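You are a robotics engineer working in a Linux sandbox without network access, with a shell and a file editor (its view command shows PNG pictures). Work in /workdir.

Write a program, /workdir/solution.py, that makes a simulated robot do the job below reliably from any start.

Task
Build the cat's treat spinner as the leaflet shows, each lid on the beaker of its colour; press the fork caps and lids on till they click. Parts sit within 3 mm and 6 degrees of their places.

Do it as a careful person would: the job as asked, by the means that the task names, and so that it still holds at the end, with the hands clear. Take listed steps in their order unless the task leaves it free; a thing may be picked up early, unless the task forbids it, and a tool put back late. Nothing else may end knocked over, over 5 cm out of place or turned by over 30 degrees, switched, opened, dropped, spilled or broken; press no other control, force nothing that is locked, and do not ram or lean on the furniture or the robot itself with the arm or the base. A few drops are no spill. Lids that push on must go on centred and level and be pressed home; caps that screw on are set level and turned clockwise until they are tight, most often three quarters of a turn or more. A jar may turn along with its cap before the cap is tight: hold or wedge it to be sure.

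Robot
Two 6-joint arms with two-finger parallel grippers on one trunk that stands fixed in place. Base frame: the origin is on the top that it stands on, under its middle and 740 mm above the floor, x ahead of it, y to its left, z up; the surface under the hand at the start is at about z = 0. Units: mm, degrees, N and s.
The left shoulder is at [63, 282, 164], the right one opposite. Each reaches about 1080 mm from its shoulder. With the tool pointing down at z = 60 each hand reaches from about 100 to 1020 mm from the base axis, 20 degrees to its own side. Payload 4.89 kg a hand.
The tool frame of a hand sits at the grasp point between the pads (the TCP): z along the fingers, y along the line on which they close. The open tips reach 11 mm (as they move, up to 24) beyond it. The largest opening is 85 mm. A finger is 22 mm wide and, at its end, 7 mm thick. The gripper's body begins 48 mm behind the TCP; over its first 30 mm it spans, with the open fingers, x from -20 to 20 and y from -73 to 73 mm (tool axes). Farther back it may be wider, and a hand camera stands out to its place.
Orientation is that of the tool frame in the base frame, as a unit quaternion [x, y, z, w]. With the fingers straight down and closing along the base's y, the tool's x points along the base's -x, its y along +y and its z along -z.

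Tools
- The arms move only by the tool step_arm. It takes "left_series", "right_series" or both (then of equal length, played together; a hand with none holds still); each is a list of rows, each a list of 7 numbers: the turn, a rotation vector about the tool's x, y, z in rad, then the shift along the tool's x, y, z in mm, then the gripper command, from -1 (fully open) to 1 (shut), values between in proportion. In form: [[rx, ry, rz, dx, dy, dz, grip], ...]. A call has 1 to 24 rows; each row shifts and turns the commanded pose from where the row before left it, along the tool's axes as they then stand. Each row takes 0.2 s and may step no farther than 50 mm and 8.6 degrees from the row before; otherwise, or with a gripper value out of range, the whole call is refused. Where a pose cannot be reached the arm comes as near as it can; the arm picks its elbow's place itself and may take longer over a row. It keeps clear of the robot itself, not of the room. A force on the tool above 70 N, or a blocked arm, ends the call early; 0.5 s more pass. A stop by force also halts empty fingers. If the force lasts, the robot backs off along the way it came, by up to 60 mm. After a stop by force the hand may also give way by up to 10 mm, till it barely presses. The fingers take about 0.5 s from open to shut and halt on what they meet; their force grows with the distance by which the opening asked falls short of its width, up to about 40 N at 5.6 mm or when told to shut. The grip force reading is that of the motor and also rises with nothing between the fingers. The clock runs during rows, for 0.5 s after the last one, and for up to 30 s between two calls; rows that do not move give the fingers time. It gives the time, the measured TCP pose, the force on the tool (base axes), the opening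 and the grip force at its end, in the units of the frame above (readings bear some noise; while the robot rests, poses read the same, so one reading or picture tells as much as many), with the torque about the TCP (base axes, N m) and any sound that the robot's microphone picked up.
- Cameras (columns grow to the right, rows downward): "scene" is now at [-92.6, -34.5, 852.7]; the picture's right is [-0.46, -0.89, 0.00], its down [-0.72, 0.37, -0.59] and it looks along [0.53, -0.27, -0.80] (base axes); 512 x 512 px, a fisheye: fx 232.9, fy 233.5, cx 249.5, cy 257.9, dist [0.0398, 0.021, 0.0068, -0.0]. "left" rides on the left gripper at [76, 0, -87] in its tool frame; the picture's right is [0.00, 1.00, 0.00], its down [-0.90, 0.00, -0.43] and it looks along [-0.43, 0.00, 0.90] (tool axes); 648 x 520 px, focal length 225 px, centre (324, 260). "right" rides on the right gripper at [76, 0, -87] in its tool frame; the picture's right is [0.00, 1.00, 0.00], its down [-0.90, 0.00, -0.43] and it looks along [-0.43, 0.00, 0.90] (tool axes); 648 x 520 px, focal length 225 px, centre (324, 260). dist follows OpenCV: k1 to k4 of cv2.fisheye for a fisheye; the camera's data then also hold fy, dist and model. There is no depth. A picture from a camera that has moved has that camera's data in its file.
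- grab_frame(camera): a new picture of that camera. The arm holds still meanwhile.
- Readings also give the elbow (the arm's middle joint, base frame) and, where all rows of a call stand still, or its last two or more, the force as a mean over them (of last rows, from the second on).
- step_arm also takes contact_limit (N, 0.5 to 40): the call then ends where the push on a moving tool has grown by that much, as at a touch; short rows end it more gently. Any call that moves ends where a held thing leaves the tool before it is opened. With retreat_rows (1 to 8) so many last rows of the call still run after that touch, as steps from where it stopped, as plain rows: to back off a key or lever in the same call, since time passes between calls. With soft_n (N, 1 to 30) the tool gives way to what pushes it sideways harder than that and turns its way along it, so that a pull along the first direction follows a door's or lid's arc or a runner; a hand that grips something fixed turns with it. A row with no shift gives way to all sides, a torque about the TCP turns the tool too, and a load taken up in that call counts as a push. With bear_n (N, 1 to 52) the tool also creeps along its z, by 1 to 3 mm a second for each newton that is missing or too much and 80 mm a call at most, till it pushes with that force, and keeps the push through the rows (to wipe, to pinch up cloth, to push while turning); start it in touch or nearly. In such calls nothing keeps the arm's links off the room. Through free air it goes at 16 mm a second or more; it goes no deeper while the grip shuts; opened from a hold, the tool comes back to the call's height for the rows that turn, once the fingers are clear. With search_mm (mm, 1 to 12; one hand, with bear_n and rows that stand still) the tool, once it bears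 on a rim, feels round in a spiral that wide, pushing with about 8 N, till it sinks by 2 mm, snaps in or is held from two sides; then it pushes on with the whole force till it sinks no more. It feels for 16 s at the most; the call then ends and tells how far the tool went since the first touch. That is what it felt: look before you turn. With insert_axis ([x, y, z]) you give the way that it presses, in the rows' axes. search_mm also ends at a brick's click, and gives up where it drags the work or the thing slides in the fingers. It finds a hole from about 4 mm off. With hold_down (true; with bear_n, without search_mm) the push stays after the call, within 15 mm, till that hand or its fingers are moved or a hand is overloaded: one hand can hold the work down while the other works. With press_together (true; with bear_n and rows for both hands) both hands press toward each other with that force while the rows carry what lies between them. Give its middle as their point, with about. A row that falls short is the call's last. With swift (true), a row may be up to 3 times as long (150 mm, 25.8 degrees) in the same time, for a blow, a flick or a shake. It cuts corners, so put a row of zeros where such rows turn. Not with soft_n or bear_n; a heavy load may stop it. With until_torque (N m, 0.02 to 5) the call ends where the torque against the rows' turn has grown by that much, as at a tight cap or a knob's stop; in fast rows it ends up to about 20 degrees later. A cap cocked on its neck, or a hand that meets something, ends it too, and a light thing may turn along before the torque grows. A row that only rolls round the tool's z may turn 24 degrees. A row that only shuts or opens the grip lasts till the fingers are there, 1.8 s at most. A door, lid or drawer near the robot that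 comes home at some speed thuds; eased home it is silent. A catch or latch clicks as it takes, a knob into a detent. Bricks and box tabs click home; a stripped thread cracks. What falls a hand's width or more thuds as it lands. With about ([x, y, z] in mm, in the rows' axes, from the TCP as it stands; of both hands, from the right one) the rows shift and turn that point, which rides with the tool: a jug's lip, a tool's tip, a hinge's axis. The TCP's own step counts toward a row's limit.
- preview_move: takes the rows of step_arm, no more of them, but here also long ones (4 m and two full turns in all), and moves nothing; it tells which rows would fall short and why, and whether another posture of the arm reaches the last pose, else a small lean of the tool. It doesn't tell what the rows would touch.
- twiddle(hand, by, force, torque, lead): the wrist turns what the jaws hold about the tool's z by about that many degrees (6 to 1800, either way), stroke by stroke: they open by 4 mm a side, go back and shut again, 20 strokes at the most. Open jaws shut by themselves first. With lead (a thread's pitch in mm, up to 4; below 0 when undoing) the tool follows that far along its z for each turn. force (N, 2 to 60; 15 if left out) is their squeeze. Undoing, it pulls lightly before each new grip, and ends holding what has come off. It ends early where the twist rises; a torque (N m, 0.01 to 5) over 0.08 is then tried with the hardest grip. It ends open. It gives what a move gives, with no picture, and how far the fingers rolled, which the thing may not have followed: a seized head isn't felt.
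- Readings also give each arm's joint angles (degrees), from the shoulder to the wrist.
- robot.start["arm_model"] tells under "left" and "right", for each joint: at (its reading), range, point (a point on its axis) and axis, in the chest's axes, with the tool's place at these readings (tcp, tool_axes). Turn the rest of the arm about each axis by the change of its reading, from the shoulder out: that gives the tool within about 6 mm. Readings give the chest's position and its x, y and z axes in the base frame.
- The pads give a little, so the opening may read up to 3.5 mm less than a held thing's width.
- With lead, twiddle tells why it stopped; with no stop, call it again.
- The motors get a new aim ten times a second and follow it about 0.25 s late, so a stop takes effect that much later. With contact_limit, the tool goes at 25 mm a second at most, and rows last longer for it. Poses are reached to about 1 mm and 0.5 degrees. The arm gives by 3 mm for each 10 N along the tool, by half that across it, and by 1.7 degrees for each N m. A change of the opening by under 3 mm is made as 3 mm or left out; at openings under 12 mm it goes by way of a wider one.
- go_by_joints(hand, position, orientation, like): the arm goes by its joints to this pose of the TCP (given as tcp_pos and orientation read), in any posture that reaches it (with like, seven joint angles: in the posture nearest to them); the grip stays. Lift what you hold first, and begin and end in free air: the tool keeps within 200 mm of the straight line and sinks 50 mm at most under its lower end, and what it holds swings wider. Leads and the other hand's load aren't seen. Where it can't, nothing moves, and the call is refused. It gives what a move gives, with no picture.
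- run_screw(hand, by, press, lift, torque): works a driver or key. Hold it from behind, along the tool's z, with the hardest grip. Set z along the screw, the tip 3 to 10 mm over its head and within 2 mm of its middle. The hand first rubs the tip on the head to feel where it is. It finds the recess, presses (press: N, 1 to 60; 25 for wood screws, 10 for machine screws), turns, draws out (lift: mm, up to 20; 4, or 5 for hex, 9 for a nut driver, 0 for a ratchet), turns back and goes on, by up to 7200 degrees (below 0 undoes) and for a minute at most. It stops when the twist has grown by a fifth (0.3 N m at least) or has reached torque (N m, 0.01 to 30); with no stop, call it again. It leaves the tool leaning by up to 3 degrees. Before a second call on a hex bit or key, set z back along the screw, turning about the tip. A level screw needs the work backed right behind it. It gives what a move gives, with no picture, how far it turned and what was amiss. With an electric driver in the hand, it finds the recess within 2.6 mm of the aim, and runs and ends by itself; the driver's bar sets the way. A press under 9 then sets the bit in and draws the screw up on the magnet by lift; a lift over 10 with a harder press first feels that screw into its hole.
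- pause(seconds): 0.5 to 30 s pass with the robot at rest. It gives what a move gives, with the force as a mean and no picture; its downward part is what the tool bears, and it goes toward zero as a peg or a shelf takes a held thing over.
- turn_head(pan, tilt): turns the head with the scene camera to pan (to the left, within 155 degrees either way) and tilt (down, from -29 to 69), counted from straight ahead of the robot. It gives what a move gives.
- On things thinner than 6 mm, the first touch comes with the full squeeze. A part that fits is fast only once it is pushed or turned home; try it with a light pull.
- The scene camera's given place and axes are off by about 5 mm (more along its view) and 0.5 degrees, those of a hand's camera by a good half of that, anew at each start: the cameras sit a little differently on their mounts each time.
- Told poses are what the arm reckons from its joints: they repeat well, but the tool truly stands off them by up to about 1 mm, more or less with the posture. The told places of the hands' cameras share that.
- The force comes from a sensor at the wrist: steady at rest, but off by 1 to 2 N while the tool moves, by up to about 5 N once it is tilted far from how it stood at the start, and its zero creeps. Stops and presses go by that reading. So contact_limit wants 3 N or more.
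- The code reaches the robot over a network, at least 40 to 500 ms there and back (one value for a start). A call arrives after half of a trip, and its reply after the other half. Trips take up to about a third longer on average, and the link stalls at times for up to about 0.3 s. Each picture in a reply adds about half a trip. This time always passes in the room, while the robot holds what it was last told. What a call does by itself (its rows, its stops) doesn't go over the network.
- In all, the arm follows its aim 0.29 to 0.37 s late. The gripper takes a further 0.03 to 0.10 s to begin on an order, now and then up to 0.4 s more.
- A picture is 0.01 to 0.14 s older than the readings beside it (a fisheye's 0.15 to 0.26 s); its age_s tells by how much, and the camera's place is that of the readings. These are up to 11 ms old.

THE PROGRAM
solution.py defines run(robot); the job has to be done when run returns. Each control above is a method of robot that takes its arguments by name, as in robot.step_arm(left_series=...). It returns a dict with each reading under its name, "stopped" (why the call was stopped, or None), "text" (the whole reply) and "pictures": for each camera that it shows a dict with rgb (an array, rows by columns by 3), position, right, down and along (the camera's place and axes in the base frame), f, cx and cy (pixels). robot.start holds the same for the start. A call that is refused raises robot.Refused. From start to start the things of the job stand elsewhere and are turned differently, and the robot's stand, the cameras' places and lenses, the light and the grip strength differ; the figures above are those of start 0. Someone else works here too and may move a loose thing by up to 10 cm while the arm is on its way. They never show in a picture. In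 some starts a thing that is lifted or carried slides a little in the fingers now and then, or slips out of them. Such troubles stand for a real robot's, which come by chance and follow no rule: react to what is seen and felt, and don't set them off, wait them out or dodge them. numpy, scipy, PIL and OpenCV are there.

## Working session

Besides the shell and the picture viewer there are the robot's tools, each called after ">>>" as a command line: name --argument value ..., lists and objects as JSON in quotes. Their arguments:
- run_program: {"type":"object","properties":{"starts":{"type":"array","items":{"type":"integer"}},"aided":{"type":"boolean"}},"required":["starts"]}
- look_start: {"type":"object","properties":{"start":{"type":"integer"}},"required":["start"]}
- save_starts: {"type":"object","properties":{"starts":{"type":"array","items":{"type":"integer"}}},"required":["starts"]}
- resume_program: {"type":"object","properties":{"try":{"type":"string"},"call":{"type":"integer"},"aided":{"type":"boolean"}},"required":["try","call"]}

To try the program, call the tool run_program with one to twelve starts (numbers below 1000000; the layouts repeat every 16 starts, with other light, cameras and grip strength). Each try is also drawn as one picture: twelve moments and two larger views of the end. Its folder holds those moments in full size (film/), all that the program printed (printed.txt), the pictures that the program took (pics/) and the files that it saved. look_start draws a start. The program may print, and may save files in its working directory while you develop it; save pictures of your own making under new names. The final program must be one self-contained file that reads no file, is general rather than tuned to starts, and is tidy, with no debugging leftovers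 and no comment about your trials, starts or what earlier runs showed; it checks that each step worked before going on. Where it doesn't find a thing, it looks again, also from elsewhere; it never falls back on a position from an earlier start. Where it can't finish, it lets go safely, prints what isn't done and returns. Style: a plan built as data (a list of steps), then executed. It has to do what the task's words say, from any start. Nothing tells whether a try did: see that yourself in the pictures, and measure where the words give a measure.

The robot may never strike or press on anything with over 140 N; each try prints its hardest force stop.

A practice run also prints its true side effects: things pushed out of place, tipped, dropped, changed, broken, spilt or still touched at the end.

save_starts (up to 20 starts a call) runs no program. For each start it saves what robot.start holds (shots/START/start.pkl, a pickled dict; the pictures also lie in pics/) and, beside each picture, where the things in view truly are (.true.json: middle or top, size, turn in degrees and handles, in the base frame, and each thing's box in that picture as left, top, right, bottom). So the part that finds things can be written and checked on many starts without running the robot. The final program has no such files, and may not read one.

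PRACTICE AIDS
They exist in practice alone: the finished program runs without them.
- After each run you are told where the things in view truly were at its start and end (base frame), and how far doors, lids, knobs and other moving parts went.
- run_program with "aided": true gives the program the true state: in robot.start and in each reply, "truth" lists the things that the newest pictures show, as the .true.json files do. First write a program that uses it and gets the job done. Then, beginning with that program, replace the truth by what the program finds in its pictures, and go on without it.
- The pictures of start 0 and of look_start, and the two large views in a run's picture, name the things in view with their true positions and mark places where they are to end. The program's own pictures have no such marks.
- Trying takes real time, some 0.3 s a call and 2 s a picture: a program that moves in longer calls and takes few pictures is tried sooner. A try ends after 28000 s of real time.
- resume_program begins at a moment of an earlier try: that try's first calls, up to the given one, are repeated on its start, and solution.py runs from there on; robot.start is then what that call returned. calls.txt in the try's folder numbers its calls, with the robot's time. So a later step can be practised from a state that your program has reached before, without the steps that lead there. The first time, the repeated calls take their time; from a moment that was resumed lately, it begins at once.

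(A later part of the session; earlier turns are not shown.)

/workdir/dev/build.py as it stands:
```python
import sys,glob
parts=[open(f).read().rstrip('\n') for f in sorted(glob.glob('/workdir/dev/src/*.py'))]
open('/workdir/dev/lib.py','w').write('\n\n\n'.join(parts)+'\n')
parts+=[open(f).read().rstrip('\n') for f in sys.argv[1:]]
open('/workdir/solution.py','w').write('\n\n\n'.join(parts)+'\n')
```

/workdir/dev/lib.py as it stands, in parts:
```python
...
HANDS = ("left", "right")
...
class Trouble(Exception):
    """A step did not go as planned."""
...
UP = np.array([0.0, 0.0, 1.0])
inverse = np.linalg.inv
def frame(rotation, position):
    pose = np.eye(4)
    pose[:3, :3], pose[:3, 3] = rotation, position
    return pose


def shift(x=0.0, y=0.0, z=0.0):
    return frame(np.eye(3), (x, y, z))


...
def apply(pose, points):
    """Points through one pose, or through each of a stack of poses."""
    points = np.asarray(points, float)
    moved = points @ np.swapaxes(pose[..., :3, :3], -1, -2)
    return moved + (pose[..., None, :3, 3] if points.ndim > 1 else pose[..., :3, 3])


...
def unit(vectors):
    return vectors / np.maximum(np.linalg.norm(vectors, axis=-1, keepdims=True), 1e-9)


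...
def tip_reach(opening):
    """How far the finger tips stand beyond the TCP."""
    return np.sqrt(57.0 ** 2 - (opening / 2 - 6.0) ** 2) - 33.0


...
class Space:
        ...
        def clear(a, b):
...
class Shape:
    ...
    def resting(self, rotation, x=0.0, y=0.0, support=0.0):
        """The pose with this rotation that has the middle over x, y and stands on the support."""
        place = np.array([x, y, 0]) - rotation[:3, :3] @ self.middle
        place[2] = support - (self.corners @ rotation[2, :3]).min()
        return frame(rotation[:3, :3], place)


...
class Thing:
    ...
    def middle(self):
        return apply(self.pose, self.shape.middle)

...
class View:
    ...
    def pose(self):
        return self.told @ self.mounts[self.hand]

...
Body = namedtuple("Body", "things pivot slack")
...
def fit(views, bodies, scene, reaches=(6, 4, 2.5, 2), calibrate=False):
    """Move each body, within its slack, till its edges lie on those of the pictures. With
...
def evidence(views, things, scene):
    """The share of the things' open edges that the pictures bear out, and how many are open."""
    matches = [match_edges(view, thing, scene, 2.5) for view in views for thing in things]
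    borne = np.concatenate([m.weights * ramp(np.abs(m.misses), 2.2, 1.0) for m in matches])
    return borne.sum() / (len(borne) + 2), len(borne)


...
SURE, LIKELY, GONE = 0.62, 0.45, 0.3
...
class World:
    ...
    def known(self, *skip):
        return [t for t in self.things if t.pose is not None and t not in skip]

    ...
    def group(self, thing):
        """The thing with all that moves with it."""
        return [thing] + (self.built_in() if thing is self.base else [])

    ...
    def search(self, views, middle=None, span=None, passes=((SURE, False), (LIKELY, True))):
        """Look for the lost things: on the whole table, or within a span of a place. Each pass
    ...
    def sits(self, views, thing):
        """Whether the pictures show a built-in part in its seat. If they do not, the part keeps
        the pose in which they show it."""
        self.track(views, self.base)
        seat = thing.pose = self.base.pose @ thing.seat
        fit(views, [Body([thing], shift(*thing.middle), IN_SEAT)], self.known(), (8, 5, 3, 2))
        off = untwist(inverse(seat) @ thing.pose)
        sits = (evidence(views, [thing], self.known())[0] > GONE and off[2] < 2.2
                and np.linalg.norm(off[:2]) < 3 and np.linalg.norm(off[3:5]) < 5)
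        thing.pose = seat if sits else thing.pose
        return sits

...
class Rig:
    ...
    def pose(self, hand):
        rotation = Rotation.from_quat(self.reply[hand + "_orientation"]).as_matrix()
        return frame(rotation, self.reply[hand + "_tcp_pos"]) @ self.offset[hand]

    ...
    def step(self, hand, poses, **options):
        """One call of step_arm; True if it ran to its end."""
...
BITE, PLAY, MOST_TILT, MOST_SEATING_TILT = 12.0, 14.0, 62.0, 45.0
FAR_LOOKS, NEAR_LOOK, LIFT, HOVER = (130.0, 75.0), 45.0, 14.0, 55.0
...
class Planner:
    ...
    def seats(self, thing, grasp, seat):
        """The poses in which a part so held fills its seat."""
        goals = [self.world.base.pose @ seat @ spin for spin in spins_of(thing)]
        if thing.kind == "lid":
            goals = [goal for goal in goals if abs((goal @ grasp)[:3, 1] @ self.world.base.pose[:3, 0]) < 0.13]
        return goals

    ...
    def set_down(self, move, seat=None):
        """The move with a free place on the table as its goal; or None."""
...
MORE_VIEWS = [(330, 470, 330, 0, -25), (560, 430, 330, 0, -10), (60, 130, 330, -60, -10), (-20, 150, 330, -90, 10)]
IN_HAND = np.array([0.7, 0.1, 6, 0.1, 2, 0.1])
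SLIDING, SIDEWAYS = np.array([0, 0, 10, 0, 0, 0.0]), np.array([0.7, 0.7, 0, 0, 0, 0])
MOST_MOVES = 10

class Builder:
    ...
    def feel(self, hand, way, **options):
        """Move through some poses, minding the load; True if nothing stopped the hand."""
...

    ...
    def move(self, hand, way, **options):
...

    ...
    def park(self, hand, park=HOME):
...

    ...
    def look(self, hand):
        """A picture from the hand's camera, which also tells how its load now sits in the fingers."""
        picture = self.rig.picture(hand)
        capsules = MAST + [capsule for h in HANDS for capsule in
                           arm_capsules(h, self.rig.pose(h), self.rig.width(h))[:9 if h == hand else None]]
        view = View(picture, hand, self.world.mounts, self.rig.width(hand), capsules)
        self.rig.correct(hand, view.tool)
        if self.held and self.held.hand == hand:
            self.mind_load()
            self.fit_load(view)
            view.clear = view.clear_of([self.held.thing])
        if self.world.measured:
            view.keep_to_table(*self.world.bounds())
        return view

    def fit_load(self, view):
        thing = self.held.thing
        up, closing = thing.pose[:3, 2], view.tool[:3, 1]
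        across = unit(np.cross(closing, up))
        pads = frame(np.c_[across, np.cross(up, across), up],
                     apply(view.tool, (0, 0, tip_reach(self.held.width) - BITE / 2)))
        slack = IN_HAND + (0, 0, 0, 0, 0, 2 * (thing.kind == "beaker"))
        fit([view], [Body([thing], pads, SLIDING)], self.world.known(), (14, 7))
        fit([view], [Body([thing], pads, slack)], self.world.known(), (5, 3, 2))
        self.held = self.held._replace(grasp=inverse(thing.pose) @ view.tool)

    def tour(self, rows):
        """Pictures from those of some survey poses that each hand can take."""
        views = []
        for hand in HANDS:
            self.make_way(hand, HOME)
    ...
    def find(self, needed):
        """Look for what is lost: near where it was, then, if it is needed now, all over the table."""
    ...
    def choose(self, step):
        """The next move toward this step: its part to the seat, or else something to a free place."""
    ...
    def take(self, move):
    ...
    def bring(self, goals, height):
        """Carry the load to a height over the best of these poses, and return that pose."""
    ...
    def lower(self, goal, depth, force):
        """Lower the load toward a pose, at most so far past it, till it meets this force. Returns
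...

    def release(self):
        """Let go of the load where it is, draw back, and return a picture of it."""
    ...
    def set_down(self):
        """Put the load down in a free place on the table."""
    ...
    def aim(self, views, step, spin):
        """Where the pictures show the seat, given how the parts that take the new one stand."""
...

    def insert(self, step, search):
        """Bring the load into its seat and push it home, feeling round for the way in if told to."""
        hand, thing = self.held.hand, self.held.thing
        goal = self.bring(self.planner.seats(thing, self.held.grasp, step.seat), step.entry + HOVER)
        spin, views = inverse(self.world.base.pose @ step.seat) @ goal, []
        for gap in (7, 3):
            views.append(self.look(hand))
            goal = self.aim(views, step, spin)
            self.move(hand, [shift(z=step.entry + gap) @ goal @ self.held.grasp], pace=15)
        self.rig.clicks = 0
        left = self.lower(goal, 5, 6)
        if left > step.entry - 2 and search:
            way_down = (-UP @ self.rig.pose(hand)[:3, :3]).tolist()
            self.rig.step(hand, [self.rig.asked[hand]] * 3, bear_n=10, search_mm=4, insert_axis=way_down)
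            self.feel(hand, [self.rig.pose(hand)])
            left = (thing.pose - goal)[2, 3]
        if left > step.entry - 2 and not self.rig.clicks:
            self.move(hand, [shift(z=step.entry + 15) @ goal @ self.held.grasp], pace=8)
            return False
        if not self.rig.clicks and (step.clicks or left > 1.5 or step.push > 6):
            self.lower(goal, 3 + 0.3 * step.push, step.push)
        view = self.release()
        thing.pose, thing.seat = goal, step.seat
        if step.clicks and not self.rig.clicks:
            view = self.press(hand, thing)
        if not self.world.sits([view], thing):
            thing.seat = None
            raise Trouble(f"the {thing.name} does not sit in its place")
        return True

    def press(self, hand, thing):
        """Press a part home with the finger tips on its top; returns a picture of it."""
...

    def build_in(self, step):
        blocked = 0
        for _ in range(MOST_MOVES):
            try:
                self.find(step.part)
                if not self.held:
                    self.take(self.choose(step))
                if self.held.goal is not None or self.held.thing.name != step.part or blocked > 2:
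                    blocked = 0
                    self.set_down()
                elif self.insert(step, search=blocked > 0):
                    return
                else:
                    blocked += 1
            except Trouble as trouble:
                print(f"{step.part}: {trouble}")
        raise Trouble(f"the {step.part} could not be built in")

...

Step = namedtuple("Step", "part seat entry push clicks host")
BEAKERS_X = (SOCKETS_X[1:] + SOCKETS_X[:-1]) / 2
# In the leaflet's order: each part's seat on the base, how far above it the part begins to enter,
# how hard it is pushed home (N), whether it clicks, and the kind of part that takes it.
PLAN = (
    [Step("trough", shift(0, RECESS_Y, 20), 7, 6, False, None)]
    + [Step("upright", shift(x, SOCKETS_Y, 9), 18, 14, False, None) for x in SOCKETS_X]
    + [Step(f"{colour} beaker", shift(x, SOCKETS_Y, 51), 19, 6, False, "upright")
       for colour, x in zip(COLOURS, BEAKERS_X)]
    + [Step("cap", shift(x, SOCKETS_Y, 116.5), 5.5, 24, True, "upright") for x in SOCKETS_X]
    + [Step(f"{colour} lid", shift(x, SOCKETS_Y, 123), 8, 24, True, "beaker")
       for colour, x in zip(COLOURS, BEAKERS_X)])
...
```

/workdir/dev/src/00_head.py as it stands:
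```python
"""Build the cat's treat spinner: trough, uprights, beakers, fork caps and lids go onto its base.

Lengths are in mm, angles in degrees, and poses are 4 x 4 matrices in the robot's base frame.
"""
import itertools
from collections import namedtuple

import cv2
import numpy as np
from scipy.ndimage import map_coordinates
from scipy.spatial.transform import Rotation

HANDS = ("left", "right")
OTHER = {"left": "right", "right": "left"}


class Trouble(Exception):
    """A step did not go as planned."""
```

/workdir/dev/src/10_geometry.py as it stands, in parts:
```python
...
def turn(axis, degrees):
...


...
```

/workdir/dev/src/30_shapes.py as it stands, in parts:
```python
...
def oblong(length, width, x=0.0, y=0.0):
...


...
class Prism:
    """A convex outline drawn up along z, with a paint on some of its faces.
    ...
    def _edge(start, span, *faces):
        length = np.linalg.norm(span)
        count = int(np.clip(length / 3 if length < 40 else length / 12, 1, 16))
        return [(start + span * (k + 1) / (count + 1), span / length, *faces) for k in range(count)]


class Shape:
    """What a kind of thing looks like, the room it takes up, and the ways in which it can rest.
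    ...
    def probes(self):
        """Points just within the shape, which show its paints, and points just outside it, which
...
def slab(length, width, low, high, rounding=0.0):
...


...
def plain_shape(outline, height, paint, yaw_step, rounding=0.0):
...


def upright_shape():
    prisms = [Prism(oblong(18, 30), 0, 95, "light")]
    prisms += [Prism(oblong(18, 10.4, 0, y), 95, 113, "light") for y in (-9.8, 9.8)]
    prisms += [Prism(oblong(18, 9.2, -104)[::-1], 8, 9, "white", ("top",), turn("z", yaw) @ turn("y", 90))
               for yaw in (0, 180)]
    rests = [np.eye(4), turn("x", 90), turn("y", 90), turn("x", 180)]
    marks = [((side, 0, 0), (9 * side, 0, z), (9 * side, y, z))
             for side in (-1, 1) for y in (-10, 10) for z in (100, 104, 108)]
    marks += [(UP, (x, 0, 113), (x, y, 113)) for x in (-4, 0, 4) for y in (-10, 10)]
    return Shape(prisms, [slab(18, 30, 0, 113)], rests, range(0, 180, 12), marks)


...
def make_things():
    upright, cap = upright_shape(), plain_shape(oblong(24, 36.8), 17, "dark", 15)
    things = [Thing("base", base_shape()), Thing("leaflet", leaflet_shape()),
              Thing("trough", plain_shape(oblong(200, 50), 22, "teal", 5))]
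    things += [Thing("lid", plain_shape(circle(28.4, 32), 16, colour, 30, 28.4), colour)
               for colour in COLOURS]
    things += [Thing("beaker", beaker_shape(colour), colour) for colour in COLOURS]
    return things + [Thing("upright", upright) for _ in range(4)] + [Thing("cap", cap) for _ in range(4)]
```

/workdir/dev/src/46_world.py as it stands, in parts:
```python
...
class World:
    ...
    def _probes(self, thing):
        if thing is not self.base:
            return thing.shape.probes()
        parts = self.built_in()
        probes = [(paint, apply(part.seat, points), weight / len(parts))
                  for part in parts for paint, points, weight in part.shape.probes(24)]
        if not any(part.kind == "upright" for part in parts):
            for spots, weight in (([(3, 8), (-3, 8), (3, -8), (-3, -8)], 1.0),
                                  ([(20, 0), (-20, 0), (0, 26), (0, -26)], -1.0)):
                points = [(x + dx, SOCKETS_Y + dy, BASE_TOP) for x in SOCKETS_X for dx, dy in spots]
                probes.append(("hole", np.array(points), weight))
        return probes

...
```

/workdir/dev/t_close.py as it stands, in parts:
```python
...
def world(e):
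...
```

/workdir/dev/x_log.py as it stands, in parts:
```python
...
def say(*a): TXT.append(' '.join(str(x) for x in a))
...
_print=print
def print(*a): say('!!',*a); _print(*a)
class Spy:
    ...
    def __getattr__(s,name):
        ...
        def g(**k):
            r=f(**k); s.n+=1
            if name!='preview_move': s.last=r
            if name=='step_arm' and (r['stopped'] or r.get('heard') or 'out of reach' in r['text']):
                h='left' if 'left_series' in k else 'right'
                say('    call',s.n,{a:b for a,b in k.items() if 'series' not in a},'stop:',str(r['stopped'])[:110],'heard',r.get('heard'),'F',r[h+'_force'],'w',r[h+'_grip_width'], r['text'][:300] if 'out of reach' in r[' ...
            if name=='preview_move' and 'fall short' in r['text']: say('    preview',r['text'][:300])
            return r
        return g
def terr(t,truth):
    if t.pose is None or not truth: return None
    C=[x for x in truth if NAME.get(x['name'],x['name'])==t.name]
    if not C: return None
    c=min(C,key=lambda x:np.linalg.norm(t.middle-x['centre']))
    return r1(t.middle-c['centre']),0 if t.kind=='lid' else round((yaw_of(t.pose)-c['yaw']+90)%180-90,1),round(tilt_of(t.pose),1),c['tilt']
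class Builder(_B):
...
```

```bash
cd /workdir; python3 - <<'E'
import re
def sub(f,a,b,n=1):
    f='dev/src/'+f; s=open(f).read(); assert s.count(a)>=1,(f,a); open(f,'w').write(s.replace(a,b))
sub('00_head.py','from scipy.ndimage import map_coordinates\n','')
sub('30_shapes.py','length / 3 if length < 40 else length / 12, 1, 16','length / 3, 1, 16')
sub('30_shapes.py','''def upright_shape():''','''def trough_shape():
    outline = np.vstack([oblong(197, 50), oblong(200, 47)])[[0, 1, 5, 6, 2, 3, 7, 4]]
    prisms = [Prism(outline, 0, 22, "teal"), Prism(oblong(195, 45)[::-1], 21, 22, "white", ("top",))]
    return Shape(prisms, [slab(200, 50, 0, 22)], [np.eye(4), turn("x", 90)], range(0, 180, 5))


def upright_shape():''')
sub('30_shapes.py','plain_shape(oblong(200, 50), 22, "teal", 5)','trough_shape()')
sub('46_world.py','part.shape.probes(24)','part.shape.probes()')
E
python3 dev/build.py; cat dev/t_world.py; time python3 dev/t_world.py 2>&1 | cut -c1-260
```

```text
from viz import *
def err(t,truth):
    if t.pose is None: return 'LOST'
    C=[x for x in truth if NAME.get(x['name'],x['name'])==t.name]
    if not C: return '(?)'
    m=t.middle; c=min(C,key=lambda x:np.linalg.norm(m-x['centre']))
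    per=360 if t.kind in('base','leaflet') else 180
    return '%.1f/%d'%(np.linalg.norm(m-c['centre']),0 if t.kind=='lid' else round((yaw_of(t.pose)-c['yaw']+per/2)%per-per/2))+('' if tilt_of(t.pose)<1 and c['tilt']<1 else '/T%d:%d'%(tilt_of(t.pose),c['tilt']))
if __name__=='__main__':
  for s in map(int,sys.argv[1:]):
    log,truth=pickle.load(open(f'runs/009_start{s}/log.pkl','rb'))
    W=World(); V=[mkview(e,W.mounts) for e in log if e['cam']!='scene']; V=V[:7]+V[-8:-1]
    t0=time.time(); W.measure_table(V); W.search(V); W.calibrate(V)
    print(s,W.far,W.left,'%.0fs'%(time.time()-t0),' '.join('%s:%s(%.2f)'%(t.name[0]+t.kind[:2],err(t,truth),evidence(V,[t],W.known())[0] if t.pose is not None else 0) for t in W.things),flush=True)
real	0m0.712s
user	0m0.789s
sys	0m0.066s
```

```bash
cd /workdir; (python3 dev/t_world.py 0 1 2 3 4 5 > /tmp/a.txt 2>&1 &  python3 dev/t_world.py 6 7 8 9 13 15 > /tmp/b.txt 2>&1; wait); cut -c1-420 /tmp/a.txt /tmp/b.txt
```

```text
0 774.0 642.0 36s bba:0.6/0(0.97) lle:1.2/0(0.65) ttr:0.8/0(0.87) rli:0.3/0(0.91) yli:0.1/0(0.82) bli:0.5/0(0.88) rbe:0.2/0(0.77) ybe:0.4/0(0.66) bbe:0.3/0(0.60) uup:0.8/0(0.84) uup:0.6/0(0.83) uup:0.6/0(0.81) uup:0.9/0(0.72) cca:0.7/1(0.85) cca:0.9/-1(0.84) cca:1.2/0(0.80) cca:1.3/0(0.68)
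1 774.0 646.0 35s bba:1.5/0(0.97) lle:(?)(0.85) ttr:2.2/0(0.77) rli:0.8/0(0.92) yli:1.6/0(0.83) bli:1.1/0(0.85) rbe:0.8/0(0.79) ybe:0.3/1(0.69) bbe:1.3/0(0.67) uup:0.7/-1(0.87) uup:1.1/0(0.84) uup:0.9/-1/T79:80(0.85) uup:1.8/0/T89:90(0.68) cca:1.3/1(0.91) cca:1.1/0(0.90) cca:1.5/-1(0.86) cca:1.4/0(0.81)
2 778.0 646.0 22s bba:0.7/0(0.98) lle:1.9/0(0.86) ttr:0.8/0(0.93) rli:0.8/0(0.78) yli:0.3/0(0.86) bli:0.4/0(0.92) rbe:0.8/-1(0.83) ybe:0.7/0(0.67) bbe:0.7/0(0.74) uup:0.5/-1(0.90) uup:0.8/0(0.84) uup:0.6/0(0.80) uup:1.0/0(0.77) cca:0.6/0(0.90) cca:0.6/-1(0.87) cca:0.6/0(0.82) cca:0.8/0(0.81)
3 782.0 654.0 55s bba:0.8/0(0.97) lle:3.0/0(0.75) ttr:1.3/1(0.91) rli:1.7/0(0.83) yli:1.3/0(0.83) bli:1.6/0(0.69) rbe:0.9/0(0.76) ybe:1.8/1(0.62) bbe:0.7/0(0.54) uup:0.9/1(0.78) uup:1.8/-1(0.63) uup:2.2/-1(0.56) uup:1.4/0(0.52) cca:1.3/1(0.90) cca:1.7/0(0.91) cca:1.4/0(0.86) cca:2.3/1(0.87)
4 774.0 742.0 21s bba:1.0/0(0.97) lle:3.6/-1(0.78) ttr:0.9/-1(0.87) rli:0.3/0(0.91) yli:0.3/0(0.92) bli:0.6/0(0.87) rbe:0.9/-1(0.70) ybe:0.3/-1(0.66) bbe:0.5/1(0.63) uup:0.7/1(0.82) uup:1.3/-1(0.80) uup:1.7/-1(0.80) uup:1.5/-1(0.78) cca:1.1/0(0.90) cca:1.3/-1(0.76) cca:1.3/1(0.71) cca:1.3/0(0.65)
5 770.0 746.0 36s bba:1.1/0(0.96) lle:1.1/0(0.49) ttr:1.8/-1(0.78) rli:0.2/0(0.86) yli:0.2/0(0.82) bli:0.8/0(0.83) rbe:0.8/0(0.67) ybe:0.5/-1(0.68) bbe:0.3/1(0.54) uup:1.1/2(0.76) uup:1.4/0(0.75) uup:1.1/-2(0.67) uup:1.2/0(0.56) cca:0.8/1(0.89) cca:1.1/0(0.83) cca:1.3/-2(0.82) cca:1.6/-1(0.82)
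6 778.0 642.0 24s bba:1.0/1(0.96) lle:2.7/0(0.82) ttr:1.2/0(0.84) rli:1.6/0(0.85) yli:1.1/0(0.84) bli:0.8/0(0.79) rbe:1.0/0(0.75) ybe:0.9/0(0.65) bbe:1.4/0(0.65) uup:0.5/-1(0.86) uup:0.9/0(0.86) uup:0.8/1(0.87) uup:1.1/-1(0.72) cca:0.7/0(0.84) cca:0.6/0(0.84) cca:0.7/0(0.86) cca:1.1/1(0.82)
7 778.0 602.0 25s bba:0.8/0(0.99) lle:(?)(0.90) ttr:0.1/0(0.89) rli:0.7/0(0.89) yli:0.5/0(0.79) bli:0.7/0(0.95) rbe:0.6/0(0.78) ybe:0.3/0(0.66) bbe:1.1/0(0.73) uup:0.7/1(0.75) uup:1.1/0(0.69) uup:1.3/0(0.64) uup:1.1/0(0.62) cca:0.6/0(0.84) cca:1.0/0(0.80) cca:1.1/0(0.75) cca:0.9/0(0.65)
8 782.0 550.0 26s bba:1.3/0(0.96) lle:3.3/0(0.87) ttr:1.5/-1(0.88) rli:0.6/0(0.85) yli:1.4/0(0.83) bli:2.3/0(0.86) rbe:1.6/0(0.78) ybe:0.9/0(0.70) bbe:1.7/1(0.73) uup:1.6/0(0.88) uup:1.5/-1(0.69) uup:1.8/1(0.69) uup:1.9/0(0.58) cca:1.2/0(0.93) cca:1.6/0(0.91) cca:2.0/0(0.91) cca:1.7/0(0.83)
9 778.0 594.0 19s bba:0.6/0(0.96) lle:1.6/-1(0.82) ttr:1.4/0(0.83) rli:0.9/0(0.86) yli:0.4/0(0.90) bli:1.1/0(0.84) rbe:0.5/0(0.79) ybe:0.9/0(0.75) bbe:0.7/0(0.67) uup:1.0/-1(0.89) uup:0.9/0(0.85) uup:0.6/0(0.83) uup:1.1/0(0.82) cca:0.7/0(0.97) cca:1.1/0(0.86) cca:0.9/-1(0.80) cca:0.8/0(0.76)
13 778.0 750.0 53s bba:0.7/0(0.95) lle:(?)(0.72) ttr:1.3/0(0.88) rli:0.5/0(0.90) yli:0.4/0(0.73) bli:0.8/0(0.84) rbe:0.7/0(0.76) ybe:1.3/0(0.59) bbe:1.0/0(0.60) uup:0.9/-1(0.83) uup:1.2/0(0.81) uup:1.1/0(0.61) uup:0.6/-2(0.57) cca:1.1/-1(0.92) cca:1.4/0(0.90) cca:1.2/0(0.86) cca:1.0/-1(0.86)
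15 630.0 486.0 38s bba:1.3/-1(0.95) lle:1.2/0(0.67) ttr:1.7/0(0.85) rli:1.5/0(0.54) yli:2.0/0(0.66) bli:12.1/0/T104:0(0.65) rbe:2.2/0(0.71) ybe:1.5/-1(0.68) bbe:2.7/-1(0.57) uup:1.3/0(0.87) uup:0.9/1(0.83) uup:1.2/0(0.76) uup:1.3/0(0.64) cca:1.1/0(0.91) cca:2.2/-1(0.89) cca:1.5/1(0.87) cca:1.1/0(0.80)
```

```bash
cd /workdir; sed -i 's|np.clip(length / 3, 1, 16)|np.clip(length / 3 if length < 60 else length / 12, 1, 16)|' dev/src/30_shapes.py; python3 dev/build.py; (python3 dev/t_world.py 3 5 > /tmp/a.txt 2>&1 &  python3 dev/t_world.py 13 15 > /tmp/b.txt 2>&1; wait); cut -c1-420 /tmp/a.txt /tmp/b.txt; sed -n 60,200p runs/016_start0/trace.txt | grep -v "call [0-9]* {" | cut -c1-160
```

```text
3 782.0 654.0 51s bba:0.8/0(0.97) lle:3.0/0(0.75) ttr:1.3/1(0.92) rli:1.6/0(0.83) yli:1.3/0(0.83) bli:1.6/0(0.69) rbe:0.9/0(0.75) ybe:1.8/1(0.59) bbe:0.7/0(0.55) uup:0.8/1(0.75) uup:1.8/-1(0.60) uup:2.2/-1(0.56) uup:1.0/0(0.52) cca:1.3/1(0.90) cca:1.7/1(0.90) cca:2.3/1(0.87) cca:1.4/0(0.85)
5 770.0 746.0 36s bba:1.1/0(0.96) lle:1.1/0(0.49) ttr:1.7/-1(0.79) rli:0.2/0(0.86) yli:0.1/0(0.81) bli:0.8/0(0.83) rbe:0.7/0(0.65) ybe:0.6/-1(0.67) bbe:0.2/1(0.54) uup:1.4/0(0.75) uup:1.1/1(0.74) uup:1.2/-2(0.66) uup:1.1/0(0.53) cca:0.8/1(0.89) cca:1.1/0(0.83) cca:1.2/-2(0.83) cca:1.6/-1(0.82)
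13 778.0 750.0 45s bba:0.7/0(0.96) lle:(?)(0.71) ttr:1.3/0(0.87) rli:0.6/0(0.91) yli:0.4/0(0.73) bli:0.8/0(0.84) rbe:0.6/1(0.75) ybe:1.4/0(0.59) bbe:1.0/0(0.61) uup:1.3/1(0.80) uup:0.9/-1(0.80) uup:1.2/-1(0.57) uup:0.6/-1(0.54) cca:1.2/-1(0.92) cca:1.4/0(0.90) cca:1.2/0(0.87) cca:1.0/-1(0.85)
15 630.0 486.0 34s bba:1.3/-1(0.95) lle:1.2/0(0.66) ttr:1.7/0(0.85) rli:1.6/0(0.51) yli:2.0/0(0.69) bli:15.2/0/T104:0(0.67) rbe:2.3/0(0.69) ybe:1.5/-1(0.67) bbe:2.7/-1(0.56) uup:1.3/0(0.84) uup:0.9/1(0.80) uup:1.2/-1(0.74) uup:1.3/0(0.64) cca:1.1/0(0.92) cca:2.1/-1(0.89) cca:1.5/1(0.86) cca:1.2/0(0.80)
   took: moved [-0.4, -0.2] w 30.0
   load 42 [-0.7, -0.0, 2.2, -0.0, 0.5, 0.0] ev 0.72/50 ([0.5, 1.0, 2.1], np.float64(-0.2), np.float64(0.7), 0)
   aim base [-0.1, 0.4, 0.3, -0.0, -0.0, -0.1] ev 0.82/127 host [0.0, 0.0] ([0.8, -0.0, -0.7], np.float64(0.2), np.float64(0.1), 0)
   load 43 [-0.4, -0.0, 0.9, -0.0, 0.4, 0.0] ev 0.69/51 ([0.9, 1.0, 3.5], np.float64(-0.7), np.float64(0.6), 0)
   aim base [0.1, -0.1, 0.2, 0.1, 0.1, -0.0] ev 0.73/105 host [0.0, 0.0] ([0.7, -0.2, -0.5], np.float64(0.2), np.float64(0.2), 0)
   lower 6 -> [0.8, 1.2, 19.9] clicks 0
   load 44 [1.3, -0.0, -7.3, -0.0, -0.6, 0.0] ev 0.68/45 ([0.8, -0.0, 1.3], np.float64(-0.8), np.float64(0.6), 1)
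   aim base [-0.1, -0.1, -0.3, -0.1, -0.0, 0.2] ev 0.79/139 host [0.0, 0.0] ([0.5, -0.0, -0.7], np.float64(0.3), np.float64(0.1), 0)
   load 45 [2.2, 0.0, -72.9, 0.0, -0.9, 0.0] ev 0.15/52 ([1.0, -0.3, -2.7], np.float64(-0.7), np.float64(0.6), 0)
   aim base [0.2, 0.1, 0.1, 0.0, -0.0, -0.1] ev 0.70/108 host [0.0, 0.0] ([0.6, -0.3, -0.6], np.float64(0.3), np.float64(0.1), 0)
   lower 6 -> [-0.4, 0.2, -41.2] clicks 0
   lower 14 -> [-0.3, 0.2, -43.4] clicks 0
   released ([0.4, -0.5, -32.7], np.float64(0.2), np.float64(0.1), 0)
   sits upright [0.3, -0.2, -0.3, -0.2, -0.3, -0.3] ev 0.82/76
STEP red beaker call 175 pic 47 t=334
 take red beaker [479.0, -146.6, 40.0] left cost 0.4 tilt 0/0 park (-25, 360, 400) 
   took: moved [0.4, 0.4] w 50.0
   load 49 [-1.2, 0.0, -3.7, 0.0, 0.6, 0.5] ev 0.80/102 ([0.6, -0.5, -1.8], np.float64(-0.2), np.float64(0.4), 0)
   aim base [-0.0, -0.1, -0.1, -0.0, 0.0, -0.1] ev 0.81/174 host [-0.0, -0.2] ([0.4, -0.2, -0.8], np.float64(0.3), np.float64(0.1), 0)
   load 50 [0.4, 0.1, -61.2, 0.0, -0.2, -0.8] ev 0.16/113 ([0.9, -1.8, -9.2], np.float64(-0.4), np.float64(0.4), 1)
   aim base [0.0, 0.1, -0.0, 0.0, 0.0, -0.0] ev 0.88/154 host [-0.0, -0.2] ([0.5, -0.2, -0.9], np.float64(0.3), np.float64(0.1), 0)
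   lower 6 -> [0.5, 0.9, -34.8] clicks 0
   released ([1.8, 0.8, -26.4], np.float64(0.5), np.float64(0.4), 0)
   sits red beaker [0.8, -0.4, -0.1, 0.0, -0.5, -0.1] ev 0.68/117
STEP yellow beaker call 197 pic 52 t=366
 take yellow beaker [409.9, -460.6, 40.0] right cost 0.7 tilt 0/0 park (0, 360, 400) 
   took: moved [-1.9, -0.4] w 50.0
   load 54 [-1.0, 0.0, -0.7, -0.0, 1.1, 0.9] ev 0.65/100 ([-1.0, 0.9, -0.4], np.float64(0.3), np.float64(1.4), 0)
   aim base [-0.0, -1.0, 0.4, -0.1, -0.2, 0.1] ev 0.68/243 host [-0.0, -0.0] ([-0.7, -0.6, -0.6], np.float64(0.3), np.float64(0.0), 0)
   load 55 [0.1, 0.0, -0.2, -0.0, -0.2, 0.3] ev 0.75/94 ([-0.6, 1.2, -0.0], np.float64(0.7), np.float64(0.5), 2)
   aim base [0.1, 0.0, -0.2, 0.0, 0.0, 0.0] ev 0.69/265 host [-0.0, -0.0] ([-0.6, -0.7, -0.8], np.float64(0.4), np.float64(0.0), 0)
   lower 6 -> [0.5, -0.7, -0.0] clicks 0
   released ([-0.1, 0.2, -0.3], np.float64(0.4), np.float64(0.2), 0)
   sits yellow beaker [-0.3, -0.3, -0.3, -0.7, 0.6, 0.2] ev 0.58/111
STEP blue beaker call 219 pic 57 t=402
 take blue beaker [343.1, -326.7, 40.0] right cost 0.5 tilt 0/0 park (0, 360, 400) 
   took: moved [1.3, 0.3] w 50.0
   load 59 [0.2, -0.1, -0.7, -0.0, -0.6, 1.1] ev 0.77/101 ([-0.6, 0.6, -0.4], np.float64(0.6), np.float64(0.9), 0)
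   aim base [-0.2, -0.1, 0.2, 0.0, -0.3, 0.0] ev 0.64/240 host [0.0, 0.1] ([-0.7, -0.4, -0.3], np.float64(0.4), np.float64(0.1), 0)
   load 60 [0.3, -0.0, 0.3, -0.0, -0.4, 0.2] ev 0.64/95 ([-0.4, 0.2, 0.1], np.float64(1.5), np.float64(0.6), 0)
   aim base [0.2, 0.1, -0.4, -0.1, 0.0, -0.0] ev 0.77/196 host [-0.1, 0.3] ([-0.6, -0.6, -0.8], np.float64(0.3), np.float64(0.1), 0)
   lower 6 -> [0.3, 0.5, 0.1] clicks 0
   released ([-0.2, 0.6, -0.1], np.float64(0.7), np.float64(0.4), 0)
   sits blue beaker [-0.4, -0.1, 0.3, -0.1, 0.4, -0.1] ev 0.58/116
STEP cap call 240 pic 62 t=434
 take cap [448.7, 203.4, 8.5] right cost 0.6 tilt 0/0 park (-25, 360, 400) 
   took: moved [-1.3, -1.1] w 37.2
   load 64 [1.0, -0.0, -5.2, -0.0, -1.1, 0.0] ev 0.93/28 ([-0.5, 0.6, -2.1], np.float64(0.3), np.float64(1.0), 0)
   aim base [0.8, -0.1, 1.3, 0.1, 0.1, 0.3] ev 0.59/390 host [0.2, 0.2] ([-0.6, -1.3, 0.6], np.float64(0.5), np.float64(0.1), 0)
   load 65 [0.0, -0.0, -0.3, -0.0, -0.0, -0.0] ev 0.83/26 ([-1.2, 0.5, -2.7], np.float64(0.3), np.float64(0.3), 1)
   aim base [0.2, 0.1, -0.4, -0.0, 0.0, 0.2] ev 0.54/324 host [0.3, 0.3] ([-0.5, -1.5, 0.2], np.float64(0.7), np.float64(0.1), 0)
   lower 6 -> [0.5, 0.2, -2.6] clicks 0
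   lower 24 -> [0.8, 0.6, -3.1] clicks 0
   released ([-0.2, 1.2, -3.3], np.float64(-0.2), np.float64(0.3), 0)
   PRESS
   sits cap [-0.4, 0.3, -2.7, 0.1, 0.4, 0.4] ev 0.91/47
STEP cap call 270 pic 68 t=481
 take cap [355.1, 193.7, 8.5] right cost 0.4 tilt 0/0 park (-25, 360, 400) 
   took: moved [-1.1, -0.5] w 36.8
!! cap: the cap is not in the fingers
 examine [354.7, 129.8, 183.6] pic 70 call 282
 take cap [313.6, 335.2, 8.5] left cost 0.7 tilt 0/0 park (-25, 360, 400) 
   took: moved [-0.2, -0.6] w 37.2
   load 76 [0.8, -0.0, -67.9, -0.0, -0.0, -0.0] ev 0.25/32 ([1.1, 0.9, -5.7], np.float64(0.4), np.float64(0.2), 0)
   aim base [-1.3, 0.7, -0.9, 0.1, 0.2, -0.2] ev 0.69/354 host [0.1, 0.1] ([0.4, -0.4, -1.0], np.float64(0.3), np.float64(0.2), 0)
   load 77 [56524278.0, 7650435.9, -6581434036.7, 0.0, 0.1, -0.1] ev 0.00/27 ([-267.8, -139.4, -17683.1], np.float64(-41.5), np.float64(0.3), 0)
   aim base [-0.3, 0.2, 0.2, 0.0, 0.1, 0.0] ev 0.63/413 host [0.1, 0.3] ([0.6, -0.1, -0.9], np.float64(0.3), np.float64(0.3), 0)
left_tcp_pos: [318.7, -30.8, 633.9]
left_orientation: [0.698, 0.716, 0.0, 0.002]
left_force: [0.0, 0.8, -0.3]
left_torque: [-0.11, 0.01, 0.0]
left_grip_width: 37.2
left_grasp_force: 40.2
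left_joint angles: [45.2, 27.5, 0.0, 3.9, 31.7, 90.0, -43.4]
left_elbow: [194.0, 276.1, 540.9]
left h
!! cap: the left arm did not get to [-2.540000e+03 -1.482950e+05  9.431065e+06]
!! cap: the cap cannot be brought there as it is held
!! cap: the cap cannot be brought there as it is held
!! cap: the cap cannot be brought there as it is held
!! cap: the cap cannot be brought there as it is held
!! cap: the cap cannot be brought there as it is held
!! cap: the cap cannot be brought there as it is held
!! cap: the cap cannot be brought there as it is held
!! cap: the cap cannot be brought there as it is held
!! Stopped: the cap could not be built in. Not built in: cap, cap, cap, red lid, yellow lid, blue lid.
!! While drawing back: there is no place to set the cap down
END t=667 calls 308 pics 78 simtime 604.3
```

```bash
cd /workdir; cat > dev/ed.py <<'E'
def sub(f,a,b):
    f='/workdir/dev/src/'+f; s=open(f).read(); assert s.count(a)==1,(f,s.count(a),a); open(f,'w').write(s.replace(a,b))
def method(f,name,new):
    """replace a method (4-space def) or function by name"""
    import re
    f='/workdir/dev/src/'+f; s=open(f).read()
    ind='    ' if new.startswith('    ') or not new and ('    def '+name+'(') in s else ''
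    m=re.search(r'^'+ind+r'def '+name+r'\(.*?(?=^'+ind+r'(def |@|# ---|class )|^\S|\Z)',s[:],re.S|re.M) if ind else re.search(r'^def '+name+r'\(.*?\n(?=^\S|\Z)',s,re.S|re.M)
    assert m,(f,name)
    tail=m.group(0)[len(m.group(0).rstrip('\n')):]
    open(f,'w').write(s[:m.start()]+(new.rstrip('\n')+tail if new else '')+s[m.end():])
E
python3 - <<'E'
import sys; sys.path.insert(0,'dev')
from ed import *
B='70_builder.py'
method(B,'fit_load','''    def fit_load(self, view):
        """Find out whether, and how, the load has slid between the pads."""
        thing, scene = self.held.thing, self.world.known()
        before, up = thing.pose, thing.pose[:3, 2]
        across = unit(np.cross(view.tool[:3, 1], up))
        pads = frame(np.c_[across, np.cross(up, across), up],
                     apply(view.tool, (0, 0, tip_reach(self.held.width) - BITE / 2)))
        spin = (0, 0, 0, 0, 0, 2 * (thing.kind == "beaker"))
        fit([view], [Body([thing], pads, SLIDING)], scene, (14, 7))
        fit([view], [Body([thing], pads, IN_HAND + SLIDING + spin)], scene, (5, 3, 2))
        if abs((thing.pose - before)[:3, 3] @ up) < LEAST_SLIDE or evidence([view], [thing], scene)[0] < LIKELY:
            thing.pose = before
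            fit([view], [Body([thing], pads, IN_HAND + spin)], scene, (4, 3, 2))
        self.held = self.held._replace(grasp=inverse(thing.pose) @ view.tool)
''')
sub(B,'IN_HAND = np.array([0.7, 0.1, 6, 0.1, 2, 0.1])','IN_HAND = np.array([0.7, 0.1, 0.1, 0.1, 2, 0.1])')
sub(B,'np.array([0, 0, 10, 0, 0, 0.0])','np.array([0, 0, 8, 0, 0, 0.0])')
sub(B,'MOST_MOVES = 10','LEAST_SLIDE, MOST_MOVES, MOST_SETBACKS = 2.5, 14, 3')
method(B,'insert','''    def insert(self, step, search):
        """Bring the load into its seat and push it home, feeling round for the way in if told to."""
        hand, thing = self.held.hand, self.held.thing
        goal = self.bring(self.planner.seats(thing, self.held.grasp, step.seat), step.entry + HOVER)
        spin, views = inverse(self.world.base.pose @ step.seat) @ goal, []
        for gap in (7, 3):
            views.append(self.look(hand))
            goal = self.aim(views, step, spin)
            self.move(hand, [shift(z=step.entry + gap) @ goal @ self.held.grasp], pace=15)
        self.rig.clicks = 0
        left = self.lower(goal, 5, 6)
        if left > step.play and search and not self.rig.clicks:
            way_down = (-UP @ self.rig.pose(hand)[:3, :3]).tolist()
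            self.rig.step(hand, [self.rig.asked[hand]] * 3, bear_n=10, search_mm=4, insert_axis=way_down)
            self.feel(hand, [self.rig.pose(hand)])
            left = (thing.pose - goal)[2, 3]
        if left < max(step.play, step.entry - 3) and step.push and not self.rig.clicks:
            left = self.lower(goal, 3 + 0.3 * step.push, step.push)
        if left > step.play and not self.rig.clicks:
            self.move(hand, [shift(z=step.entry + 15) @ goal @ self.held.grasp], pace=8)
            raise Trouble(f"the {thing.name} stuck {left:.0f} mm above its seat")
        view = self.release()
        thing.pose, thing.seat = goal, step.seat
        if step.clicks and not self.rig.clicks and self.world.sits([view], thing):
            view = self.press(hand, thing)
        if not self.world.sits([view], thing) or step.clicks and not self.rig.clicks:
            thing.seat = None
            raise Trouble(f"the {thing.name} does not sit home")
''')
method(B,'build_in','''    def build_in(self, step):
        """Do one step of the plan, trying again after each trouble."""
        setbacks = 0
        for _ in range(MOST_MOVES):
            try:
                self.find(step.part)
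                if not self.held:
                    setbacks = 0
                    self.take(self.choose(step))
                if self.held.goal is None and self.held.thing.name == step.part and setbacks < MOST_SETBACKS:
                    return self.insert(step, search=setbacks > 0)
                self.set_down()
            except Trouble as trouble:
                setbacks += 1
                print(f"{step.part}: {trouble}")
        raise Trouble(f"the {step.part} could not be built in")
''')
method(B,'finish','''    def let_go(self):
        """Set the load down in a free place, or else on whatever lies under it."""
        try:
            self.set_down()
        except Trouble:
            if self.held:
                thing = self.held.thing
                self.lower(thing.shape.resting(thing.pose, *thing.middle[:2]), 8, 4)
                self.release()

    def finish(self):
        """Put down what is still held, and draw both hands clear."""
        for hand in sorted(HANDS, key=lambda hand: hand != self.planner.busy):
            try:
                if self.held:
                    self.let_go()
                self.park(hand)
            except Trouble as trouble:
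                print(f"While drawing back: {trouble}")
''')
P='80_plan.py'
sub(P,'part seat entry push clicks host','part seat entry play push clicks host')
sub(P,'''# how hard it is pushed home (N), whether it clicks, and the kind of part that takes it.''','''# how far above it the part may seem to stop, how hard it is then pushed home (N), whether it
# clicks, and the kind of part that takes it.''')
sub(P,'7, 6, False','7, 2.2, 0, False'); sub(P,'18, 14, False','18, 5, 14, False'); sub(P,'19, 6, False','19, 5, 0, False')
sub(P,'5.5, 24, True','5.5, 3.2, 24, True'); sub(P,'8, 24, True','8, 4, 24, True')
sub('46_world.py','off[2] < 2.2\n','off[2] < 2.5\n')
sub('46_world.py','np.linalg.norm(off[3:5]) < 5)','np.linalg.norm(off[3:5]) < min(5, 180 / thing.shape.radius))')
E
sed -i "s/def terr(t,truth):/def terr(t,truth):/; s/return r1(t.middle-c\['centre'\]),0 if t.kind=='lid' else round((yaw_of(t.pose)-c\['yaw'\]+90)%180-90,1),round(tilt_of(t.pose),1),c\['tilt'\]/return r1(t.middle-c['centre']),0 if t.kind=='lid' else r1((yaw_of(t.pose)-c['yaw']+90)%180-90),r1(tilt_of(t.pose)),c['tilt']/" dev/x_log.py
python3 - <<'E'
s=open('/workdir/dev/x_log.py').read()
s=s.replace("""say('    call',s.n,{a:b for a,b in k.items() if 'series' not in a},'stop:',str(r['stopped'])[:110],'heard',r.get('heard'),'F',r[h+'_force'],'w',r[h+'_grip_width'], r['text'][:300] if 'out of reach' in r['text'] else '')""",
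"""st=str(r['stopped']); st='touch' if 'as much as was asked' in st else st[:200]
                say('    .' if st=='touch' and not r.get('heard') else '    *',s.n,[(a,b) for a,b in k.items() if 'series' not in a and a!='insert_axis'],st,r.get('heard') or '','F',r[h+'_force'],'w',r[h+'_grip_width'], r['text'][-300:] if 'out of reach' in r['text'] else '')""")
s=s.replace("def print(*a): say('!!',*a); _print(*a)","def print(*a): say('!!',*a); _print(*a)")
open('/workdir/dev/x_log.py','w').write(s)
E
python3 dev/build.py dev/x_log.py; python3 -m pyflakes dev/lib.py 2>&1 | head; sed -n '/def insert/,$p' dev/src/70_builder.py | grep -c def
```

```text
python3.13: No module named pyflakes
5
```

>>> run_program --starts '[0,2]' --aided true

```text
start 0: the program ran to its end; ended at 1800 s after 818 calls; force stops 1, the hardest at 114 N; side effects: none; picture: runs/017_start0/film.png
truly, at the start (base frame, mm): spinner base middle [291.0, -66.0, 14.0], turned -89.0 degrees; treat trough middle [119.0, 198.0, 11.0], turned -25.0 degrees; upright middle [418.0, 67.0, 57.0], turned 41.0 degrees; upright middle [138.0, 38.0, 57.0], turned 168.0 degrees; upright middle [288.0, 281.0, 57.0], turned -159.0 degrees; upright middle [412.0, 353.0, 57.0], turned -90.0 degrees; red beaker middle [479.0, -146.0, 40.0], turned -104.0 degrees; yellow beaker middle [410.0, -460.0, 40.0], turned -51.0 degrees; blue beaker middle [345.0, -327.0, 40.0], turned -115.0 degrees; fork cap middle [448.0, 203.0, 9.0], turned -128.0 degrees; fork cap middle [354.0, 194.0, 9.0], turned 160.0 degrees; fork cap middle [645.0, 190.0, 9.0], turned -85.0 degrees; fork cap middle [313.0, 334.0, 9.0], turned 164.0 degrees; red lid middle [440.0, -269.0, 8.0], turned 72.0 degrees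; leaflet middle [644.0, -100.0, 133.0], turned -90.0 degrees
truly, at the end (base frame, mm): spinner base middle [291.0, -66.0, 14.0], turned -89.0 degrees; treat trough middle [244.0, -68.0, 31.0], turned -89.0 degrees; upright middle [299.0, -59.0, 51.0], turned -36.0 degrees; upright middle [465.0, -188.0, 11.0], turned -153.0 degrees; upright middle [318.0, 63.0, 66.0], turned 91.0 degrees; upright middle [324.0, -195.0, 66.0], turned -90.0 degrees; red beaker middle [293.0, 11.0, 67.0], turned -132.0 degrees; yellow beaker middle [299.0, -126.0, 67.0], turned 58.0 degrees; blue beaker middle [338.0, -161.0, 67.0], turned -146.0 degrees; fork cap middle [318.0, 63.0, 125.0], turned -89.0 degrees; fork cap middle [519.0, -164.0, 12.0], turned 23.0 degrees; fork cap middle [324.0, -195.0, 125.0], turned -90.0 degrees; fork cap middle [264.0, -105.0, 62.0], turned -36.0 degrees; red lid middle [293.0, 11.0, 107.0], turned -7.0 degrees; yellow lid middle [299.0, -126.0, 107.0], turned 70.0 degrees; blue lid middle [219.0, -389.0, 8.0], turned -44.0 degrees
upright: the upright stuck 21 mm above its seat
upright: the upright is not in the fingers
cap: the cap stuck 3 mm above its seat
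yellow lid: things are not as they were round the yellow lid
yellow lid: the yellow lid stuck 7 mm above its seat
yellow lid: the yellow lid does not sit home
yellow lid: the base is not where it was
yellow lid: the base or the yellow lid is not to be found
yellow lid: the base or the yellow lid is not to be found
yellow lid: the base or the yellow lid is not to be found
yellow lid: the base or the yellow lid is not to be found
yellow lid: the base or the yellow lid is not to be found
yellow lid: the base or the yellow lid is not to be found
yellow lid: the base or the yellow lid is not to be found
yellow lid: the base or the yellow lid is not to be found
yellow lid: the base or the yellow lid is not to be found
yellow lid: the base or the yellow lid is not to be found
Stopped: the yellow lid could not be built in. Not built in: yellow lid, blue lid.

start 2: the program ran to its end; ended at 761 s after 476 calls; force stops 0; side effects: none; picture: runs/017_start2/film.png
truly, at the start (base frame, mm): spinner base middle [334.0, -48.0, 14.0], turned -94.0 degrees; treat trough middle [396.0, 245.0, 11.0], turned -96.0 degrees; upright middle [508.0, 350.0, 57.0], turned 119.0 degrees; upright middle [144.0, 215.0, 57.0], turned 26.0 degrees; upright middle [489.0, 67.0, 57.0], turned 11.0 degrees; upright middle [496.0, 136.0, 57.0], turned 145.0 degrees; red beaker middle [436.0, -426.0, 40.0], turned -179.0 degrees; yellow beaker middle [192.0, -427.0, 40.0], turned -99.0 degrees; blue beaker middle [478.0, -547.0, 40.0], turned -156.0 degrees; fork cap middle [226.0, 278.0, 9.0], turned 31.0 degrees; fork cap middle [141.0, -64.0, 9.0], turned -172.0 degrees; fork cap middle [515.0, 467.0, 9.0], turned -131.0 degrees; red lid middle [87.0, -201.0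, 8.0], turned 53.0 degrees; yellow lid middle [320.0, -377.0, 8.0], turned 130.0 degrees; blue lid middle [387.0, -273.0, 8.0], turned 25.0 degrees; leaflet middle [647.0, -32.0, 133.0], turned -88.0 degrees
truly, at the end (base frame, mm): spinner base middle [334.0, -48.0, 14.0], turned -94.0 degrees; treat trough middle [289.0, -45.0, 31.0], turned -94.0 degrees; upright middle [356.0, -178.0, 66.0], turned 86.0 degrees; upright middle [362.0, -92.0, 66.0], turned -94.0 degrees; upright middle [367.0, -6.0, 66.0], turned -94.0 degrees; upright middle [373.0, 79.0, 66.0], turned 86.0 degrees; red beaker middle [369.0, 37.0, 91.0], turned -94.0 degrees; yellow beaker middle [364.0, -50.0, 91.0], turned -94.0 degrees; blue beaker middle [360.0, -136.0, 91.0], turned -94.0 degrees; fork cap middle [367.0, -6.0, 125.0], turned -94.0 degrees; fork cap middle [373.0, 79.0, 125.0], turned -94.0 degrees; fork cap middle [362.0, -92.0, 125.0], turned 86.0 degrees; fork cap middle [356.0, -178.0, 125.0], turned -94.0 degrees; red lid middle [369.0, 37.0, 131.0], turned 89.0 degrees; yellow lid middle [364.0, -50.0, 131.0], turned -128.0 degrees; blue lid middle [360.0, -136.0, 131.0], turned 114.0 degrees
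trough: the left arm has no way to [443. 451. 400.]
cap: the cap stuck 4 mm above its seat
cap: there is no room to take the cap so
cap: the left arm has no way to [420. 286. 400.]
cap: there is no room to take the cap so
cap: the cap does not sit home
red lid: the red lid stuck 5 mm above its seat
```

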